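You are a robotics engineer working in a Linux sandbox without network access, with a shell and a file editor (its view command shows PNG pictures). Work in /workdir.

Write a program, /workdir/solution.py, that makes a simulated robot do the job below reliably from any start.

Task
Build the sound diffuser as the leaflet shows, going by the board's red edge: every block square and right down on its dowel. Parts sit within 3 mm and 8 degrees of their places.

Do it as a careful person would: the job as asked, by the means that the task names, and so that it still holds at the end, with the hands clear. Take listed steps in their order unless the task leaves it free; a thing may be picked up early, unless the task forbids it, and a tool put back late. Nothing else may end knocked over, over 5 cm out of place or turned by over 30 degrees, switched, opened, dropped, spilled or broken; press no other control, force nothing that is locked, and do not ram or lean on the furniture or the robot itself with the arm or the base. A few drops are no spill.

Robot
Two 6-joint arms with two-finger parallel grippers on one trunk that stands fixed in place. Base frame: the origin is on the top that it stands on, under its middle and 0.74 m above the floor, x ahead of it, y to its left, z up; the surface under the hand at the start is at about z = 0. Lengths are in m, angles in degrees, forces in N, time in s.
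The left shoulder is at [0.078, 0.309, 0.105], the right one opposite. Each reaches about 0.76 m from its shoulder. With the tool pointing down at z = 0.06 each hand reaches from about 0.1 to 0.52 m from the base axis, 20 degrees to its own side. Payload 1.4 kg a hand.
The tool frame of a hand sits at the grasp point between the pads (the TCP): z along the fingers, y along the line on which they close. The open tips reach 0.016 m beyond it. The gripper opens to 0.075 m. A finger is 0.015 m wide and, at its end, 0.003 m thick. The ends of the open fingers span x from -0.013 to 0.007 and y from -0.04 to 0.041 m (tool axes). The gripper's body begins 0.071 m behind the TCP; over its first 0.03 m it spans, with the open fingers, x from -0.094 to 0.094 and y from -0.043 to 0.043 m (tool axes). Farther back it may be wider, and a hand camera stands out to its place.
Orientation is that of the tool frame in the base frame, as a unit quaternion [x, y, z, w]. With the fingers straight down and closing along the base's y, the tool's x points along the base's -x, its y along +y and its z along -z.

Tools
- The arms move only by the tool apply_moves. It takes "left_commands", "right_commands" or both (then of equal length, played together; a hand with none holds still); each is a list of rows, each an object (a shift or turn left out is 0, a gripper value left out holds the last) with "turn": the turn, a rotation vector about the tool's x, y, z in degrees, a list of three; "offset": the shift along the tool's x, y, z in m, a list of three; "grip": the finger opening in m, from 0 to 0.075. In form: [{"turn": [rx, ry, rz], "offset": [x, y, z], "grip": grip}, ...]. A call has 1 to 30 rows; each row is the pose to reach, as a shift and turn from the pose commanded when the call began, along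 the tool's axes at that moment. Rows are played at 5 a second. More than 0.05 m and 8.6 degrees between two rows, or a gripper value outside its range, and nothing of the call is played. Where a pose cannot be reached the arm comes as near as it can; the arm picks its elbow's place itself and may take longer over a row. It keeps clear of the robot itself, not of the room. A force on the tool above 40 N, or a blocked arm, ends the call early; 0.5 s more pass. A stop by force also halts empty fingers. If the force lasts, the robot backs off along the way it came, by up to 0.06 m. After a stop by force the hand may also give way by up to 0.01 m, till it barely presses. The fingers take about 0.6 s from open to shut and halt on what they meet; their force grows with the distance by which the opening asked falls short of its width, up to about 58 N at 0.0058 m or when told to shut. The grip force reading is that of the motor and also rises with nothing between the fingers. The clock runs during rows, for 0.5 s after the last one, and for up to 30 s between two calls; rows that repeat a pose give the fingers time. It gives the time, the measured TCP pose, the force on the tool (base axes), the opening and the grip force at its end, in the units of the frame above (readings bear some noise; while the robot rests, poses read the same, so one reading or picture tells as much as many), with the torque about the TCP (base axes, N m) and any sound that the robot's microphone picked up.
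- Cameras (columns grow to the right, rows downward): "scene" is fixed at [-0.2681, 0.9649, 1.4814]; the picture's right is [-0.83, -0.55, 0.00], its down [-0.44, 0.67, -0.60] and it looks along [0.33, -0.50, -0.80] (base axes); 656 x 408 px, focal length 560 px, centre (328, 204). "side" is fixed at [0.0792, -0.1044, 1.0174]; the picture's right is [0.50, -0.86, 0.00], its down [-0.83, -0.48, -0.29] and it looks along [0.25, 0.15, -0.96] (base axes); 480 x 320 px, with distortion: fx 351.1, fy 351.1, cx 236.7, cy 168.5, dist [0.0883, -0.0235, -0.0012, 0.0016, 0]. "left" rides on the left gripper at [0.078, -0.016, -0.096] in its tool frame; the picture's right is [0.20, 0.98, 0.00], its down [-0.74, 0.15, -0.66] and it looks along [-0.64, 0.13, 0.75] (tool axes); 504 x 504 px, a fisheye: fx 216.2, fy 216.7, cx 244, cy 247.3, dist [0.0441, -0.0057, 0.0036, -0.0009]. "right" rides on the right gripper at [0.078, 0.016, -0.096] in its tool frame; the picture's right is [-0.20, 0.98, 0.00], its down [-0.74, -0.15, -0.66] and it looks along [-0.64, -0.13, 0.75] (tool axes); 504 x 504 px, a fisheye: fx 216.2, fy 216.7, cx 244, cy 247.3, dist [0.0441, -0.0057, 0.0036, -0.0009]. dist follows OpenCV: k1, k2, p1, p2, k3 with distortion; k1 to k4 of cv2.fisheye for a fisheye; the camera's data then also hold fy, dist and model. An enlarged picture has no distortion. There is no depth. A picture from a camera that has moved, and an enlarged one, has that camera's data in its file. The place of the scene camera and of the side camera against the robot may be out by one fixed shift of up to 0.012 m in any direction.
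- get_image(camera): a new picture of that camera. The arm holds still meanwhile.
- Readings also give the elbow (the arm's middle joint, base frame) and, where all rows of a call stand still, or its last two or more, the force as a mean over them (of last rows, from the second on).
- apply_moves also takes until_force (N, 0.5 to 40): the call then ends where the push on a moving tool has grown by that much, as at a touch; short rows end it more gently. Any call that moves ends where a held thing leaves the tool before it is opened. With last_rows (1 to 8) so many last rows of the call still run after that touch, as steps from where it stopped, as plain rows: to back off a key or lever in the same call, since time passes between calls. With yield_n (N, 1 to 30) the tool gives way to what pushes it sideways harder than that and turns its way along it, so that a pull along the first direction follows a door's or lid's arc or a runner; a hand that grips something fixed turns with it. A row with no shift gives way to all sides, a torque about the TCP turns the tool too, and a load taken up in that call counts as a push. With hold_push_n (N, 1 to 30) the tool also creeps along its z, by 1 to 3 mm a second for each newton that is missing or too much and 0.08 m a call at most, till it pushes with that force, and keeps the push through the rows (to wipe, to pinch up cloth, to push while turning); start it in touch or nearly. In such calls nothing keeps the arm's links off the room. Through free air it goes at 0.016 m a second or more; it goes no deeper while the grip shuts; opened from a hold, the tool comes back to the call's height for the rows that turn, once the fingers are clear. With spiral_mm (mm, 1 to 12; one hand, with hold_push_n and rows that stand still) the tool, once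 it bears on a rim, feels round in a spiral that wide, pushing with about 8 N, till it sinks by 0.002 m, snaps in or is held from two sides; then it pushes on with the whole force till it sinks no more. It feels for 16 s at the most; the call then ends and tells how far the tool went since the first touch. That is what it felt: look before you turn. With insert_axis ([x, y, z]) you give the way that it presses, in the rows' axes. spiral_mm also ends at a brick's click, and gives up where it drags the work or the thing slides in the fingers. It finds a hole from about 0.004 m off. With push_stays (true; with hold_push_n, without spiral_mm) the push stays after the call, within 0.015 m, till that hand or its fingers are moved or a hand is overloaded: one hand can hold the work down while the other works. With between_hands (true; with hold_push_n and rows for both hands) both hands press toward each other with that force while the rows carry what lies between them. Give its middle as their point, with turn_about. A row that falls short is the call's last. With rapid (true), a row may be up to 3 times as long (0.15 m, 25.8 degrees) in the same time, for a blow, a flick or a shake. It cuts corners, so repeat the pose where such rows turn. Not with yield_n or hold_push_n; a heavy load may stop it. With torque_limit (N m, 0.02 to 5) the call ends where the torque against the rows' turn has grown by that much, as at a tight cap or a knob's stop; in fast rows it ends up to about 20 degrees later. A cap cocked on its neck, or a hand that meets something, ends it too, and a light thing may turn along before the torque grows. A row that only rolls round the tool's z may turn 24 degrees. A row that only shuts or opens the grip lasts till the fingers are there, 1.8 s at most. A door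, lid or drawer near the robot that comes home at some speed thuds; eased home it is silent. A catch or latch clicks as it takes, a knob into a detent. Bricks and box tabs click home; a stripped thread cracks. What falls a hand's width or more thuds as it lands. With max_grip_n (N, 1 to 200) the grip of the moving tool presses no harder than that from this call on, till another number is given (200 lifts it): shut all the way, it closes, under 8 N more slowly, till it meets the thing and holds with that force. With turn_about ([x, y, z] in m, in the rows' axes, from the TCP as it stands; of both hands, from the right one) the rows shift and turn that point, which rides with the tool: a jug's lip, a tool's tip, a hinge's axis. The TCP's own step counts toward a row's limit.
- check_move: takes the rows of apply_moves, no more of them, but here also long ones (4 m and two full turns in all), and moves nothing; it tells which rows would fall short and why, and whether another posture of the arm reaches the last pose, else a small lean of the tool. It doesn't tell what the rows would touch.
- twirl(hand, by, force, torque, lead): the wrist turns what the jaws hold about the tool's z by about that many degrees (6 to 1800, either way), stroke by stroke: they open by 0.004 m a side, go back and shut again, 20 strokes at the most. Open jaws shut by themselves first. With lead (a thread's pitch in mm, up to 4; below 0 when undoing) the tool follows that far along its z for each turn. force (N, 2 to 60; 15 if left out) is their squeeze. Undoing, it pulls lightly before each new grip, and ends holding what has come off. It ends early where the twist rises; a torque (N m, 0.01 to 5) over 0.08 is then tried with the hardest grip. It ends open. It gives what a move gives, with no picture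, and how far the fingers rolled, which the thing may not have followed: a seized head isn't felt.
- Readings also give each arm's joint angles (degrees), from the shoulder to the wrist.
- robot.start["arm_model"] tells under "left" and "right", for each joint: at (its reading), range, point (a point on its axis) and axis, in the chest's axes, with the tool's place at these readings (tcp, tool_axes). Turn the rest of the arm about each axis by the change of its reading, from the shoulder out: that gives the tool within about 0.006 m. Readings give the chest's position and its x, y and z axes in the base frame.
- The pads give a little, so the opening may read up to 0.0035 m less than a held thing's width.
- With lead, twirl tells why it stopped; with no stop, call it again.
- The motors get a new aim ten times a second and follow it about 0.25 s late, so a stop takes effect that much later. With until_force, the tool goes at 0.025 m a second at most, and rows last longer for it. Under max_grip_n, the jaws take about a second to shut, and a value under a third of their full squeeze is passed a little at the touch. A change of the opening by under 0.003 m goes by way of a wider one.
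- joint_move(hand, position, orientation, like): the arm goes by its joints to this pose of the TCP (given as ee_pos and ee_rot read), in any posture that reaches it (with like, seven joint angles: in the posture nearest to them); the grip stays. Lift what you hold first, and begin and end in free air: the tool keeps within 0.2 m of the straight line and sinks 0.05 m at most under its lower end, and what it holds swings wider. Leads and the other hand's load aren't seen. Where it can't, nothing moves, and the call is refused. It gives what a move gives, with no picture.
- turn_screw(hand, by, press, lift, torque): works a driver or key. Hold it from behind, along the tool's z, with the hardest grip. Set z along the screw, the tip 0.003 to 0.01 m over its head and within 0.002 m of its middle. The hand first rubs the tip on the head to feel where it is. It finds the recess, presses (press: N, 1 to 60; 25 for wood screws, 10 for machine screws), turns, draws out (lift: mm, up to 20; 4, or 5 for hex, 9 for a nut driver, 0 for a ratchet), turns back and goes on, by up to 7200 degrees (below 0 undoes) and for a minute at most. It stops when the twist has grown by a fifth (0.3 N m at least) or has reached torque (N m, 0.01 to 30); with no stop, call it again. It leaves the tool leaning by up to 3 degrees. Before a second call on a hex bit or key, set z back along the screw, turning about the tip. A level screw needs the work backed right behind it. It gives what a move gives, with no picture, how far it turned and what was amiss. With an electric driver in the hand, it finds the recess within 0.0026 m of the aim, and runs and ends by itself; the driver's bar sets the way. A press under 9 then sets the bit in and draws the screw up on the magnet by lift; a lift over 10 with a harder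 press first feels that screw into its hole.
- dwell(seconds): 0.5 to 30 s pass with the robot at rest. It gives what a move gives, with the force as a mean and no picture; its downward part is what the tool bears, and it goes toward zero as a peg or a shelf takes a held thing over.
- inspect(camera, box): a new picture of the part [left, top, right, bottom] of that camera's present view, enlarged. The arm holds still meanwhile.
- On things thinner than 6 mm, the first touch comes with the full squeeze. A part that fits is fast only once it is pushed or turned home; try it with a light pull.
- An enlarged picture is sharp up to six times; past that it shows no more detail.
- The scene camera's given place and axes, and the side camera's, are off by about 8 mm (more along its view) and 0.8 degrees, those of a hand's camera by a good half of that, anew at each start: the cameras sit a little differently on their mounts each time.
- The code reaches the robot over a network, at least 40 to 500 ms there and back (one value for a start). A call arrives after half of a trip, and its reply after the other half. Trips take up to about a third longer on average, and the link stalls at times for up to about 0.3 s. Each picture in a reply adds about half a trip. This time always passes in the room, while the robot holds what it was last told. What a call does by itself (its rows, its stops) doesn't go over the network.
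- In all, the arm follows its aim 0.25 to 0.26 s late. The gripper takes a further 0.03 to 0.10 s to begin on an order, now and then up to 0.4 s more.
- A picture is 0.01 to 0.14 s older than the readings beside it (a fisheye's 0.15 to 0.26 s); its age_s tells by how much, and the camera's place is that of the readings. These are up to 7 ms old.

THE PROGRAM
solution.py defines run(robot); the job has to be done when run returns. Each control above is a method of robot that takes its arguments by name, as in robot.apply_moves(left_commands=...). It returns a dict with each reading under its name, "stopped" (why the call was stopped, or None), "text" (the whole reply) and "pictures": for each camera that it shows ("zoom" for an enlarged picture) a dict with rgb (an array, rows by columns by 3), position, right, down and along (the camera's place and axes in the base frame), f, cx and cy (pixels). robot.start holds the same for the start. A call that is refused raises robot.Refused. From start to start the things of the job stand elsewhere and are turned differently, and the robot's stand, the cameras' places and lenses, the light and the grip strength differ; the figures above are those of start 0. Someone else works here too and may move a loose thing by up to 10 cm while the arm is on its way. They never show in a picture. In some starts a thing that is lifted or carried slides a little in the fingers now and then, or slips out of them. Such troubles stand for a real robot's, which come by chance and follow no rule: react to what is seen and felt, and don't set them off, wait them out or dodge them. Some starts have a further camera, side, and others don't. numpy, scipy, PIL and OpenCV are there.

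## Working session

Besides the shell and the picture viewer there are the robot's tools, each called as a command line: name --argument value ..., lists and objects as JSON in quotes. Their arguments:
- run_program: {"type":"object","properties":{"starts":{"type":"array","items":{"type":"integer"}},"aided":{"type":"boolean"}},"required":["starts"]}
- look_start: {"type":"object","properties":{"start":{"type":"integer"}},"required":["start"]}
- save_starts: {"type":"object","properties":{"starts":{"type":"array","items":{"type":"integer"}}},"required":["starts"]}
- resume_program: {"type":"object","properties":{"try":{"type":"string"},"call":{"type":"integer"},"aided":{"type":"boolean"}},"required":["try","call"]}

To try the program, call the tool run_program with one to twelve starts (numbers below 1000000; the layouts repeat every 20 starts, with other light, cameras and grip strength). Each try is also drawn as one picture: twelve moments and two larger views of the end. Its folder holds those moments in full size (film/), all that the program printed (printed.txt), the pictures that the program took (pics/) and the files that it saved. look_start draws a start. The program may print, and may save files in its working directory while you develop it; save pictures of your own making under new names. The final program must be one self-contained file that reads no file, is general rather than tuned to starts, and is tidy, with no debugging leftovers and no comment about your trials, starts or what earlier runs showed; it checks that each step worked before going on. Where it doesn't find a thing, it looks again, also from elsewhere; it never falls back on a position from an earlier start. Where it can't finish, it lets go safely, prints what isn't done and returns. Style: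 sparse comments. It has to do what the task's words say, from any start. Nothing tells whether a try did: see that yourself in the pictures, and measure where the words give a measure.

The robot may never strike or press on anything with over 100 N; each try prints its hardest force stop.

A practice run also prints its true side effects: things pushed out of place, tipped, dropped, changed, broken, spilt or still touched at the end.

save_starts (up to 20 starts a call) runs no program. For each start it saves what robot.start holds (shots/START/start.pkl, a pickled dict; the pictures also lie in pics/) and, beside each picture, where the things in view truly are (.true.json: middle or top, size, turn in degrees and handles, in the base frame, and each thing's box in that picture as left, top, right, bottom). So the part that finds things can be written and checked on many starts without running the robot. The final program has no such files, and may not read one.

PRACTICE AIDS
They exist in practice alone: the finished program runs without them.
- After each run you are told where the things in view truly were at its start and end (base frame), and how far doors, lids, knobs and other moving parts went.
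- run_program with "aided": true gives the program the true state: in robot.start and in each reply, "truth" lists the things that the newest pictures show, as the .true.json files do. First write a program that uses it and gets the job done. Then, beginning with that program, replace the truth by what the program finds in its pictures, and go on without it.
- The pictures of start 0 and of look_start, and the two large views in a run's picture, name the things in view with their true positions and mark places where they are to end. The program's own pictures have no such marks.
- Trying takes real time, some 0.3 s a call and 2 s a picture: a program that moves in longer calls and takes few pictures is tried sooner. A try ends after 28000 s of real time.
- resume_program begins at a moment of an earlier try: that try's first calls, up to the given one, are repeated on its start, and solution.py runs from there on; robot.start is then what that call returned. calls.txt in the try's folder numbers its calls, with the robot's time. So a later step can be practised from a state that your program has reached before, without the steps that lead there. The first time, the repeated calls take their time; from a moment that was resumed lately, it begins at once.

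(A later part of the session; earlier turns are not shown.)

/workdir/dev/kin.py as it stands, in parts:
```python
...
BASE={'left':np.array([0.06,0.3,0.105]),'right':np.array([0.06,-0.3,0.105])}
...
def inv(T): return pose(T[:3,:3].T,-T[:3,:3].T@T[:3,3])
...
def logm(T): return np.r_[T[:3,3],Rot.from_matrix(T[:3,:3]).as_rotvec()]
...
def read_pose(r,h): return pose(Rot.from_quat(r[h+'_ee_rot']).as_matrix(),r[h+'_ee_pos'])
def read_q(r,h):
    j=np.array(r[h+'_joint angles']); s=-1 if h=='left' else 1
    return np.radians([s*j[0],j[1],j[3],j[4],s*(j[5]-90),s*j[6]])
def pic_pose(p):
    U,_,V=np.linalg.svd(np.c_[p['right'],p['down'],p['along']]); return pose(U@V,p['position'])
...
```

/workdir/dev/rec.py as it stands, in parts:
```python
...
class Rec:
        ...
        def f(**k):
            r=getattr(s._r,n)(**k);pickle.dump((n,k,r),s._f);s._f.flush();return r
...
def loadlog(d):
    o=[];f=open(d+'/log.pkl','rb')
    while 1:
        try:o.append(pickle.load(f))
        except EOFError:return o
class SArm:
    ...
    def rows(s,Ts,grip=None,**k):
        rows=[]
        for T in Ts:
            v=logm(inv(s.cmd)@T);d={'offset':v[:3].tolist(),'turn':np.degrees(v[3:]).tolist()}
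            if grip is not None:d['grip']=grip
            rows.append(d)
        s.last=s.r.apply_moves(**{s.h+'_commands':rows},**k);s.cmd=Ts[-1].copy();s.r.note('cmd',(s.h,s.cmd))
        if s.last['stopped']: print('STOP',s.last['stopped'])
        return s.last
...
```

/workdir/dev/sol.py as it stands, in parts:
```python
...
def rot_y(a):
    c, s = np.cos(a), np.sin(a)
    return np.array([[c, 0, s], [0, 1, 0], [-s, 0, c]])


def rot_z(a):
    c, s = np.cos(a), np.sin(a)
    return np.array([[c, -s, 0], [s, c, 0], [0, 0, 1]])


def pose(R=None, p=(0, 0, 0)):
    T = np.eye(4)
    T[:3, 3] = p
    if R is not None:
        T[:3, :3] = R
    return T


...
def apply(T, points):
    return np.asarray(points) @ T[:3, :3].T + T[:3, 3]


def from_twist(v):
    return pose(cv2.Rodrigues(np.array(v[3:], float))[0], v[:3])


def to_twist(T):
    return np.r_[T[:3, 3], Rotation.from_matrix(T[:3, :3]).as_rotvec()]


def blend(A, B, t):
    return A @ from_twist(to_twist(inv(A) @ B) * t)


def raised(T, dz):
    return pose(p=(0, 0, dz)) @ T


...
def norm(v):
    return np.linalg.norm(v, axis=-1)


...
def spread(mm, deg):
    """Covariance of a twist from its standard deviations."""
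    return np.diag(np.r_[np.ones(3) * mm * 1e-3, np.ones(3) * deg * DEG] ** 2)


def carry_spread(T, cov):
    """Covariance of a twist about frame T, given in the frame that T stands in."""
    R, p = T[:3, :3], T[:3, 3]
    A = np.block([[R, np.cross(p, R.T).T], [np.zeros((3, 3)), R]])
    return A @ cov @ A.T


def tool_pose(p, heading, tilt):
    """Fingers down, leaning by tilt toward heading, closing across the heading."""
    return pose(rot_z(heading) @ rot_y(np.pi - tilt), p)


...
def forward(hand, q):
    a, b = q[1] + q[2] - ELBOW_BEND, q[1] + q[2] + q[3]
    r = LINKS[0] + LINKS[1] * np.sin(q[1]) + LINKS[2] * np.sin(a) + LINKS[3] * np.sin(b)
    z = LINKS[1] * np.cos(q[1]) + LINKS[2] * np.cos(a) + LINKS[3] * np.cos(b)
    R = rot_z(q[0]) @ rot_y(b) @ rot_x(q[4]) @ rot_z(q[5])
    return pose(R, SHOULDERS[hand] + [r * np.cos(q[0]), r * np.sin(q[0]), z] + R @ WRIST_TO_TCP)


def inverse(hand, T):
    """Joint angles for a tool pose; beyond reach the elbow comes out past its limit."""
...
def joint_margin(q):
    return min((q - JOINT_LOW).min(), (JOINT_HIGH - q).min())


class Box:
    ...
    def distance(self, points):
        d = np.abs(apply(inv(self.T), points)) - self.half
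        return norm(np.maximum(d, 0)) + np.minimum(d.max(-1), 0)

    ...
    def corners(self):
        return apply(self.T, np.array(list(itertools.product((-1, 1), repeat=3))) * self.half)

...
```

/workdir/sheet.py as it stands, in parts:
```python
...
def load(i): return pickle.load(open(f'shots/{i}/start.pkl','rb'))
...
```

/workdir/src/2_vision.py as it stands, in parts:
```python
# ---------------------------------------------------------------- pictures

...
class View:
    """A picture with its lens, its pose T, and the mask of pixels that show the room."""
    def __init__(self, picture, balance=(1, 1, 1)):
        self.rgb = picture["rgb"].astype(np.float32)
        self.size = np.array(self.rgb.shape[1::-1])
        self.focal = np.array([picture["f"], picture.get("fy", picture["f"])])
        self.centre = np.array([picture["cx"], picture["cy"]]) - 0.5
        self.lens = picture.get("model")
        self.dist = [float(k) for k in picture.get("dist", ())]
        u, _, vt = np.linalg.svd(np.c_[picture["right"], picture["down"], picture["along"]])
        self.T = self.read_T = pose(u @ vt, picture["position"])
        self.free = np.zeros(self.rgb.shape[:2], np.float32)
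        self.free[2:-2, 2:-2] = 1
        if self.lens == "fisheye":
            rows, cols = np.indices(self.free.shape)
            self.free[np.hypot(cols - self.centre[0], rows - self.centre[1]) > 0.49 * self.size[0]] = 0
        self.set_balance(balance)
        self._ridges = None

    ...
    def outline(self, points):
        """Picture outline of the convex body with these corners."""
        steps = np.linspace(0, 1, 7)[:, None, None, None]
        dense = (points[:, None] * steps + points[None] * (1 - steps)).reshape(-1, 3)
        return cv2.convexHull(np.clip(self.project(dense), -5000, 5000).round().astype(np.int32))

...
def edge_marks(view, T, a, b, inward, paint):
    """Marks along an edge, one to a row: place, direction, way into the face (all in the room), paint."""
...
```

View /workdir/v/m.png

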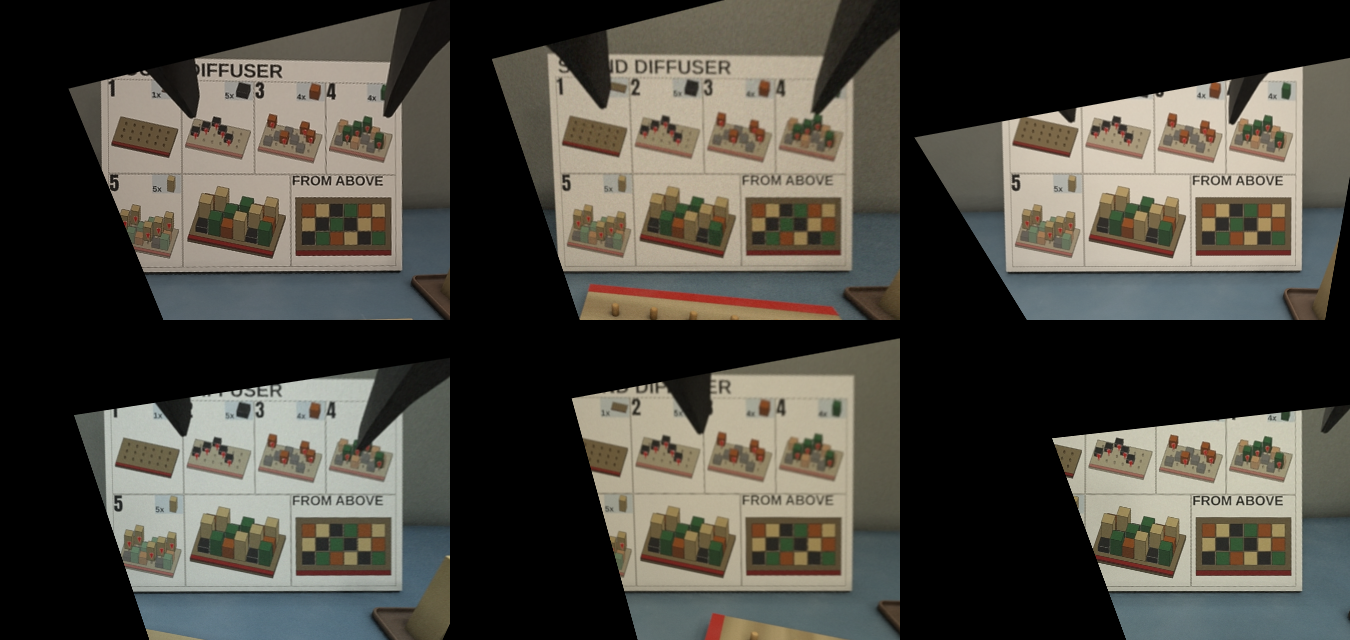

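```bash
cd /workdir/dev; python3 - <<'E'
from rec import *
import glob
np.set_printoptions(precision=5,suppress=True,linewidth=200)
for h in BASE:
  A=[]
  for d in sorted(glob.glob('../runs/00[78]_*')):
    log=loadlog(d);o=[]
    for k,a,r in log:
        if k=='apply_moves':last=r
        if k=='get_image' and a['camera']==h: o.append(logm(inv(read_pose(last,h))@pic_pose(r['pictures'][h])))
    A+=o
  print(h,np.mean(A,0),np.std(A,0))
E
cd ..; cat > src/3_arm.py <<'E'
# ---------------------------------------------------------------- an arm

MOUNTS = {"left": from_twist(LEFTM),
          "right": from_twist(RIGHTM)}
# A finger's outline as its hand's camera sees it; y counts from the pad.
FINGER_BACK = np.array([[3.7, 26.9, -56.2], [4.8, 7.0, -10.6], [4.4, 2.5, 16.0]]) * 1e-3
FINGER_FRONT = np.array([[4.4, 0.0, 16.0], [-5.4, -0.4, 15.5], [-18.6, -0.2, 1.7], [-56.0, 2.3, -39.6]]) * 1e-3
# Balls (x, y, z, radius) that cover a finger and the rest of the hand.
FINGER_BALLS = np.array([[-5, 1, 14, 2], [3, 1, 14, 2], [2, 3, 2, 3], [2, 4, -10, 4], [-12, 2, 5, 3], [-20, 4, -5, 5],
                         [-2, 6, -22, 7], [-2, 10, -36, 9], [-30, 6, -20, 8], [-4, 16, -54, 12], [-45, 8, -38, 10],
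                         [-28, 14, -48, 12], [-64, 12, -52, 12], [-84, 12, -56, 12]]) * 1e-3
HAND_BALLS = np.array([[-5, -40, -78, 16], [-5, 40, -78, 16], [-5, 0, -78, 16], [-80, -40, -74, 16], [-80, 0, -70, 16],
                       [-80, 40, -74, 16], [-44, 0, -100, 36], [-44, 0, -160, 36], [-105, 0, -166, 42]]) * 1e-3
# Spread of the arm's errors: its stand, joint zeros, sag at three joints, and the hand's seat.
ERROR_SPREAD = np.r_[[0.004] * 3, [0.9 * DEG] * 3, [1.5 * DEG] * 6, [1.0 * DEG] * 3, [0.002] * 3, [0.7 * DEG] * 3]
CAMERA_SPREAD = spread(1.2, 0.35)
WIDE_OPEN = 0.075


class Trouble(Exception):
    """A step did not work."""


class Arm:
    """Poses are true ones, in the room, unless they are called read or commanded."""

    def __init__(self, robot, hand):
        self.robot, self.hand = robot, hand
        self.mount = MOUNTS[hand]
        self.errors = np.zeros(len(ERROR_SPREAD))
        self.drift = np.eye(4)
        self.balance = np.ones(3)
        self.load = self.hold = None
        self._note(robot.start)
        self.commanded = self.read

    def _note(self, reply):
        j = np.array(reply[self.hand + "_joint angles"]) * DEG
        s = -1 if self.hand == "left" else 1
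        by_joints = forward(self.hand, [s * j[0], j[1], j[3], j[4], s * (j[5] - np.pi / 2), s * j[6]])
        by_pose = pose(Rotation.from_quat(reply[self.hand + "_ee_rot"]).as_matrix())
        self.read = pose(blend(by_joints, by_pose, 0.5)[:3, :3], reply[self.hand + "_ee_pos"])
        self.opening = reply[self.hand + "_gripper_width"]
        self.force = np.array(reply[self.hand + "_force"])

    def model(self, q, errors=None):
        e = self.errors if errors is None else errors
        wrist = np.sin(q[1] + q[2] + q[3])
        elbow = np.sin(q[1] + q[2] - ELBOW_BEND) + 0.25 * wrist
        sag = np.r_[0, e[12:15] * [np.sin(q[1]) + 0.55 * elbow, elbow, wrist], 0, 0]
        stand = pose(p=SHOULDERS[self.hand])
        return stand @ from_twist(e[:6]) @ inv(stand) @ forward(self.hand, q + e[6:12] + sag) @ from_twist(e[15:])

    def joints_for(self, T):
        read = T = inv(self.drift) @ T
        for _ in range(3):
            q = inverse(self.hand, read)
            if q[2] < 0:
                return q
            read = read @ inv(self.model(q)) @ T
        return inverse(self.hand, read)

    @property
    def joints(self):
        return inverse(self.hand, self.read)

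    @property
    def T(self):
        return self.drift @ self.model(self.joints)

    def outward(self, bearing, radius, z, tilt):
        return tool_pose(np.r_[SHOULDERS[self.hand][:2] + radius * rot_z(bearing)[:2, 0], z], bearing, tilt)

    def bearing(self, point):
        d = point - SHOULDERS[self.hand]
        return np.arctan2(d[1], d[0])

    def balls(self, q, opening, carried=None):
        """Balls that cover the arm at these joint angles, and a box carried in the tool's frame."""
        finger = FINGER_BALLS + [0, opening / 2, 0, 0]
        camera = apply(self.mount, [0, 0, -0.01])
        balls = [finger, finger * [1, -1, 1, 1], HAND_BALLS, [[*camera, 0.02], [*camera * [0.5, 0.6, 1.08], 0.012]]]
        if carried is not None:
            skin = np.array(list(itertools.product((-1, 0, 1), (-1, 0, 1), (-1, 0)))) * carried.half
            balls.append(np.c_[apply(carried.T, skin), np.zeros(len(skin))])
        balls = np.vstack(balls)
        balls[:, :3] = apply(self.model(q), balls[:, :3])
        upper, lower = (rot_z(q[0]) @ rot_y(a)[:, 2] for a in (q[1], q[1] + q[2] - ELBOW_BEND))
        shoulder = SHOULDERS[self.hand] + LINKS[0] * rot_z(q[0])[:, 0]
        links = [shoulder + d * upper for d in (0.1, 0.15, 0.2, LINKS[1])]
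        links += [links[-1] + d * lower for d in (0.08, 0.16, LINKS[2])]
        return np.vstack([balls, np.c_[links, np.full(len(links), 0.04)]])

    def clearances(self, path, opening, boxes, carried=None):
        balls = np.array([self.balls(q, opening, carried) for q in path])
        gaps = np.min([balls[..., 2]] + [box.distance(balls[..., :3]) for box in boxes], 0)
        return (gaps - balls[..., 3]).min(1)

    def within_reach(self, T):
        """Joint angles for T, leaned outward as far as the wrist needs."""
        axis = -rot_z(self.bearing(T[:3, 3]))[:, 1]
        for lean in np.arange(0, 50, 4) * DEG:
            q = self.joints_for(pose(Rotation.from_rotvec(axis * lean).as_matrix() @ T[:3, :3], T[:3, 3]))
            if joint_margin(q) > 1.5 * DEG:
                return q
        return None

    def play(self, reads, grip=None, free=True, **options):
        """Commands these poses one after another and tells why the move was stopped, if it was."""
        for first in range(0, len(reads), 30):
            rows = []
            for T in reads[first:first + 30]:
                v = to_twist(inv(self.commanded) @ T)
                rows.append({"offset": v[:3].tolist(), "turn": (v[3:] / DEG).tolist()})
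                if grip is not None:
                    rows[-1]["grip"] = float(grip)
            reply = self.robot.apply_moves(**{self.hand + "_commands": rows}, **options)
            self._note(reply)
            if reply["stopped"]:
                print("    STOP", self.hand, reply["stopped"])  # DBG
                self.commanded = self.read
                return reply["stopped"]
            self.commanded = blend(T, self.read, 0.6) if free else T
        return None

    def read_for(self, T):
        q = self.joints_for(T)
        if joint_margin(q) < 0:
            raise Trouble("a pose is out of reach")
        return forward(self.hand, q)

    def line(self, *goals, step=0.02, rest=0, **options):
        reads = [self.commanded]
        for goal in map(self.read_for, goals):
            start = reads[-1]
            v = to_twist(inv(start) @ goal)
            count = int(max(norm(v[:3]) / step, norm(v[3:]) / (5 * DEG))) + 1
            reads += [blend(start, goal, (i + 1) / count) for i in range(count)]
        return self.play(reads[1:] + reads[-1:] * rest, **options)

    def grip(self, opening, **options):
        return self.play([self.commanded], grip=opening, free=False, **options)

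    def settle(self, T, point=(0, 0, 0), tolerance=0.0005, tries=3):
        """Goes to T again and again till the given point of the tool is there."""
        for _ in range(tries):
            now = self.T
            if norm(apply(now, point) - apply(T, point)) < tolerance and norm(to_twist(inv(now) @ T)[3:]) < 0.5 * DEG:
                break
            if self.line(T):
                raise Trouble("the arm was stopped")

    def route(self, T, boxes, opening):
        """The lowest way to T that keeps clear of the boxes, as joint angles."""
        start, goal = inverse(self.hand, self.commanded), self.joints_for(T)
        if joint_margin(goal) < 0:
            return None
        carried = Box(self.hold, self.load.half) if self.load else None
        ends, best = (self.model(start), T), (-0.012, None)
        low = min(E[2, 3] for E in ends)
        for height in np.arange(low, max(0.3, low + 0.1), 0.02):
            vias = [self.within_reach(raised(E, height - E[2, 3])) for E in ends if height > E[2, 3] + 0.002]
            if any(q is None for q in vias):
                continue
            stops = [start, *vias, goal]
            path = np.vstack([np.linspace(a, b, int(np.abs(a - b).max() / (2 * DEG)) + 2)
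                              for a, b in zip(stops, stops[1:])])
            gaps = self.clearances(path, opening, boxes, carried)
            gone = np.r_[0, np.cumsum(np.abs(np.diff(path, axis=0)).max(1))]
            wanted = np.minimum(0.018, np.minimum(gaps[0] + 0.05 * gone, gaps[-1] + 0.05 * (gone[-1] - gone)) - 0.003)
            slack = (gaps - wanted).min()
            if slack >= 0:
                return path
            if slack > best[0]:
                best = (slack, path)
        return best[1]

    def travel(self, T, boxes, grip=None):
        self.drift = np.eye(4)
        path = self.route(T, boxes, max(self.opening, grip or 0))
        if path is None:
            raise Trouble("there is no clear way")
        reads = [self.commanded] + [forward(self.hand, q) for q in path[1:]]
        steps = np.array([to_twist(inv(a) @ b) for a, b in zip(reads, reads[1:])])
        cost = np.r_[0, np.cumsum(np.maximum(norm(steps[:, :3]) / 0.032, norm(steps[:, 3:]) / (7.5 * DEG)) + 1e-6)]
        pace = np.r_[0.4, np.ones(int(cost[-1])), 0.6, 0.25]
        at = np.interp(np.cumsum(pace) / pace.sum() * cost[-1], cost, np.arange(len(reads)))
        rows = [blend(reads[int(t)], reads[int(t) + 1], t % 1) for t in at[:-1]]
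        if self.play(rows + reads[-1:] * 2, grip):
            raise Trouble("the arm was stopped on its way")

    def look(self):
        view = View(self.robot.get_image(camera=self.hand)["pictures"][self.hand], self.balance)
        return self.adopt(view)

    def zoom(self, box):
        view = View(self.robot.inspect(camera=self.hand, box=[int(b) for b in box])["pictures"]["zoom"], self.balance)
        return self.adopt(view)

    def adopt(self, view):
        view.arm, view.opening = self, self.opening
        self.read = view.read_T @ inv(MOUNTS[self.hand])
        view.joints = self.joints
        self.locate(view)
        return view

    def locate(self, view):
        """Sets the pose of a view from this hand, and masks the hand out of it."""
        view.T = self.mount
        view.unmasked = view.__dict__.get("unmasked", view.free)
        hand = np.zeros(view.free.shape, np.uint8)
        for side in (-1, 1):
            finger = (np.vstack([FINGER_BACK, FINGER_FRONT]) + [0, view.opening / 2, 0]) * [1, side, 1]
            root = np.vstack([finger[[0, 6]], finger[[0, 6]] - [0, 0, 0.03]])
            for part in (finger[1:6], np.vstack([finger[[1, 5]], root])):
                cv2.fillConvexPoly(hand, view.outline(part), 1)
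        body = Box(pose(p=(-0.044, 0, -0.13)), (0.052, 0.07, 0.078))
        cv2.fillConvexPoly(hand, view.outline(body.corners()), 1)
        margin = 31 if self.mount is MOUNTS[self.hand] else 7
        view.free = view.unmasked * (1 - cv2.dilate(hand, np.ones((margin, margin))))
        view.T = self.drift @ self.model(view.joints) @ self.mount

    def find_fingers(self, views):
        """Learns how the camera sits on the hand from the fingers' outline in the mean of its pictures."""
        first = views[0]
        view = View({"rgb": np.mean([v.rgb for v in views], 0), "f": first.focal[0], "fy": first.focal[1],
                     "cx": first.centre[0] + 0.5, "cy": first.centre[1] + 0.5, "model": first.lens, "dist": first.dist,
                     **dict(zip(("right", "down", "along", "position"), MOUNTS[self.hand][:3].T))})

        def marks(view, T):
            found = []
            for side, (chain, inward) in itertools.product((-1, 1), ((FINGER_BACK, -1), (FINGER_FRONT, 1))):
                points = (chain + [0, first.opening / 2, 0]) * [1, side, 1]
                found += [edge_marks(view, T, a, b, (0, side * inward, 0), SHORT) for a, b in zip(points, points[1:])]
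            return np.vstack(found)

        cov = carry_spread(view.T, spread(4, 0.3))
        fit = max((Fit([view], marks, np.eye(4), cov, (reach, reach / 2, 4, 2)) for reach in (30, 20, 10)),
                  key=lambda f: f.support)
        print("  fingers", self.hand, round(fit.support, 2), (fit.twist[:3] * 1e3).round(1))  # DBG
        if fit.support > 0.6:
            self.mount = inv(fit.T) @ view.T
        return fit.support > 0.6


def calibrate(arms, sightings, board):
    """Fits the arms' errors and the board's pose to sightings (view, board in its camera, covariance)."""
    count = len(ERROR_SPREAD)
    weights = [np.linalg.cholesky(np.linalg.inv(cov + carry_spread(inv(seen), spread(0.5, 0.15)))).T
               for _, seen, cov in sightings]

    def board_at(x):
        return board @ pose(rot_z(x[-1] * 10 * DEG), (x[-3] * 0.05, x[-2] * 0.05, 0))

    def residuals(x):
        errors = {arm: x[i * count:(i + 1) * count] * ERROR_SPREAD for i, arm in enumerate(arms)}
        to_board = inv(board_at(x))
        return np.concatenate([W @ to_twist(to_board @ v.arm.model(v.joints, errors[v.arm]) @ v.arm.mount @ seen)
                               for (v, seen, _), W in zip(sightings, weights)] + [x])

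    x = np.r_[np.concatenate([arm.errors / ERROR_SPREAD for arm in arms]), 0, 0, 0]
    for loss in ("soft_l1", "cauchy"):
        result = least_squares(residuals, x, loss=loss, f_scale=2.5, max_nfev=15, ftol=1e-3)
        x = result.x
    for i, arm in enumerate(arms):
        arm.errors = x[i * count:(i + 1) * count] * ERROR_SPREAD
    return board_at(x), norm(result.fun[:6 * len(sightings)].reshape(-1, 6))


E
```

```text
left [ 0.07802 -0.01605 -0.0966  -0.59965 -0.48779  1.30351] [0.00032 0.00031 0.00037 0.00121 0.00118 0.00114]
right [ 0.07861  0.01613 -0.09601 -0.51498 -0.63231  1.68968] [0.00026 0.00028 0.00019 0.00143 0.00123 0.0011 ]
```

```bash
cd /workdir && ls . src dev runs && cat src/1_geom.py
```

```text
.:
dev
mont.py
pics
runs
sheet.py
shots
solution.py
src
start0
v

dev:
__pycache__
a1.py
a2.py
a3.py
a4.py
a5.py
b1.py
b2.py
b3.py
build.py
collect.py
kin.py
rec.py
sol.py
trk0.py

runs:
002_start13
003_start13
004_start13
005_start13
006_start13
007_start0
007_start3
007_start8
008_start11
008_start16
008_start18
008_start2

src:
1_geom.py
2_vision.py
3_arm.py
"""Builds the sound diffuser: reads the leaflet's plan and sets each block on its dowel, shortest first."""
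import itertools

import cv2
import numpy as np
from scipy.optimize import least_squares
from scipy.spatial.transform import Rotation

DEG = np.pi / 180
SHORT, MEDIUM, LONG, TALL, RED = range(5)
WOOD = TALL
NAMES = ("short", "medium", "long", "tall")
HEIGHTS = (0.030, 0.055, 0.080, 0.105)
SIDE = 0.038
PITCH = 0.041
BOARD_HALF = np.array([0.14, 0.085, 0.009])
BOARD_TOP = 0.018
STRIP = 0.015
DOWEL_TOP = 0.035
DOWEL_RADIUS = 0.004
CELLS = {(i, j): np.array([(i - 2.5) * PITCH, (j - 1) * PITCH + 0.0065, BOARD_TOP])
         for i in range(6) for j in range(3)}

SHOULDERS = {"left": np.array([0.06, 0.3, 0.105]), "right": np.array([0.06, -0.3, 0.105])}
LINKS = (0.02, 0.264, 0.25224, 0.074)
ELBOW_BEND = 13.761 * DEG
WRIST_TO_TCP = np.array([0.044, 0.0, 0.1663])
JOINT_LOW = np.array([-140, -60, 10, -88, -88, -118]) * DEG
JOINT_HIGH = np.array([140, 118, 165, 88, 88, 118]) * DEG


# ---------------------------------------------------------------- geometry

def rot_x(a):
    c, s = np.cos(a), np.sin(a)
    return np.array([[1, 0, 0], [0, c, -s], [0, s, c]])


def rot_y(a):
    c, s = np.cos(a), np.sin(a)
    return np.array([[c, 0, s], [0, 1, 0], [-s, 0, c]])


def rot_z(a):
    c, s = np.cos(a), np.sin(a)
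    return np.array([[c, -s, 0], [s, c, 0], [0, 0, 1]])


def pose(R=None, p=(0, 0, 0)):
    T = np.eye(4)
    T[:3, 3] = p
    if R is not None:
        T[:3, :3] = R
    return T


def inv(T):
    return pose(T[:3, :3].T, -T[:3, :3].T @ T[:3, 3])


def apply(T, points):
    return np.asarray(points) @ T[:3, :3].T + T[:3, 3]


def from_twist(v):
    return pose(cv2.Rodrigues(np.array(v[3:], float))[0], v[:3])


def to_twist(T):
    return np.r_[T[:3, 3], Rotation.from_matrix(T[:3, :3]).as_rotvec()]


def blend(A, B, t):
    return A @ from_twist(to_twist(inv(A) @ B) * t)


def raised(T, dz):
    return pose(p=(0, 0, dz)) @ T


def yaw_of(T):
    return np.arctan2(T[1, 0], T[0, 0])


def wrap(a, period=2 * np.pi):
    return (a + period / 2) % period - period / 2


def norm(v):
    return np.linalg.norm(v, axis=-1)


def unit(v):
    return v / (norm(v)[..., None] + 1e-12)


def spread(mm, deg):
    """Covariance of a twist from its standard deviations."""
    return np.diag(np.r_[np.ones(3) * mm * 1e-3, np.ones(3) * deg * DEG] ** 2)


def carry_spread(T, cov):
    """Covariance of a twist about frame T, given in the frame that T stands in."""
    R, p = T[:3, :3], T[:3, 3]
    A = np.block([[R, np.cross(p, R.T).T], [np.zeros((3, 3)), R]])
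    return A @ cov @ A.T


def tool_pose(p, heading, tilt):
    """Fingers down, leaning by tilt toward heading, closing across the heading."""
    return pose(rot_z(heading) @ rot_y(np.pi - tilt), p)


def heading_of(T):
    return np.arctan2(-T[0, 1], T[1, 1])


def tilt_of(T):
    return np.arctan2(-T[2, 0], -T[2, 2])


def forward(hand, q):
    a, b = q[1] + q[2] - ELBOW_BEND, q[1] + q[2] + q[3]
    r = LINKS[0] + LINKS[1] * np.sin(q[1]) + LINKS[2] * np.sin(a) + LINKS[3] * np.sin(b)
    z = LINKS[1] * np.cos(q[1]) + LINKS[2] * np.cos(a) + LINKS[3] * np.cos(b)
    R = rot_z(q[0]) @ rot_y(b) @ rot_x(q[4]) @ rot_z(q[5])
    return pose(R, SHOULDERS[hand] + [r * np.cos(q[0]), r * np.sin(q[0]), z] + R @ WRIST_TO_TCP)


def inverse(hand, T):
    """Joint angles for a tool pose; beyond reach the elbow comes out past its limit."""
    R = T[:3, :3]
    w = T[:3, 3] - R @ WRIST_TO_TCP - SHOULDERS[hand]
    q0 = np.arctan2(w[1], w[0])
    M = rot_z(-q0) @ R
    pitch = np.arctan2(M[0, 2], M[2, 2]) % (2 * np.pi)
    r = np.hypot(w[0], w[1]) - LINKS[0] - LINKS[3] * np.sin(pitch)
    z = w[2] - LINKS[3] * np.cos(pitch)
    k = (r * r + z * z - LINKS[1] ** 2 - LINKS[2] ** 2) / (2 * LINKS[1] * LINKS[2])
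    bend = np.arccos(max(k, -1)) if k < 0.96 else -k
    q1 = np.arctan2(r, z) - np.arctan2(LINKS[2] * np.sin(bend), LINKS[1] + LINKS[2] * k)
    q2 = bend + ELBOW_BEND
    return np.array([q0, q1, q2, pitch - q1 - q2, np.arcsin(np.clip(-M[1, 2], -1, 1)), np.arctan2(M[1, 0], M[1, 1])])


def joint_margin(q):
    return min((q - JOINT_LOW).min(), (JOINT_HIGH - q).min())


class Box:
    def __init__(self, T, half):
        self.T, self.half = T, np.asarray(half, float)

    def distance(self, points):
        d = np.abs(apply(inv(self.T), points)) - self.half
        return norm(np.maximum(d, 0)) + np.minimum(d.max(-1), 0)

    def hides(self, eye, points, grow=0.0):
        """Whether the box lies on the way from the eye to each point."""
        M = inv(self.T)
        o = apply(M, eye)
        d = apply(M, points) - o
        d[np.abs(d) < 1e-9] = 1e-9
        a, b = (-self.half - grow - o) / d, (self.half + grow - o) / d
        near, far = np.minimum(a, b).max(-1), np.maximum(a, b).min(-1)
        return (near < far) & (near < 1) & (far > 0)

    def corners(self):
        return apply(self.T, np.array(list(itertools.product((-1, 1), repeat=3))) * self.half)

    def top(self):
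        return self.corners()[:, 2].max()

    def bottom(self):
        return self.corners()[:, 2].min()


class Block(Box):
    """Its frame is at its middle, with the hole at the -z end."""

    def __init__(self, kind, T):
        super().__init__(T, (SIDE / 2, SIDE / 2, HEIGHTS[kind] / 2))
        self.kind = kind
        self.cell = None
        self.failures = 0

    def upright(self):
        return self.T[2, 2] > 0.99
```

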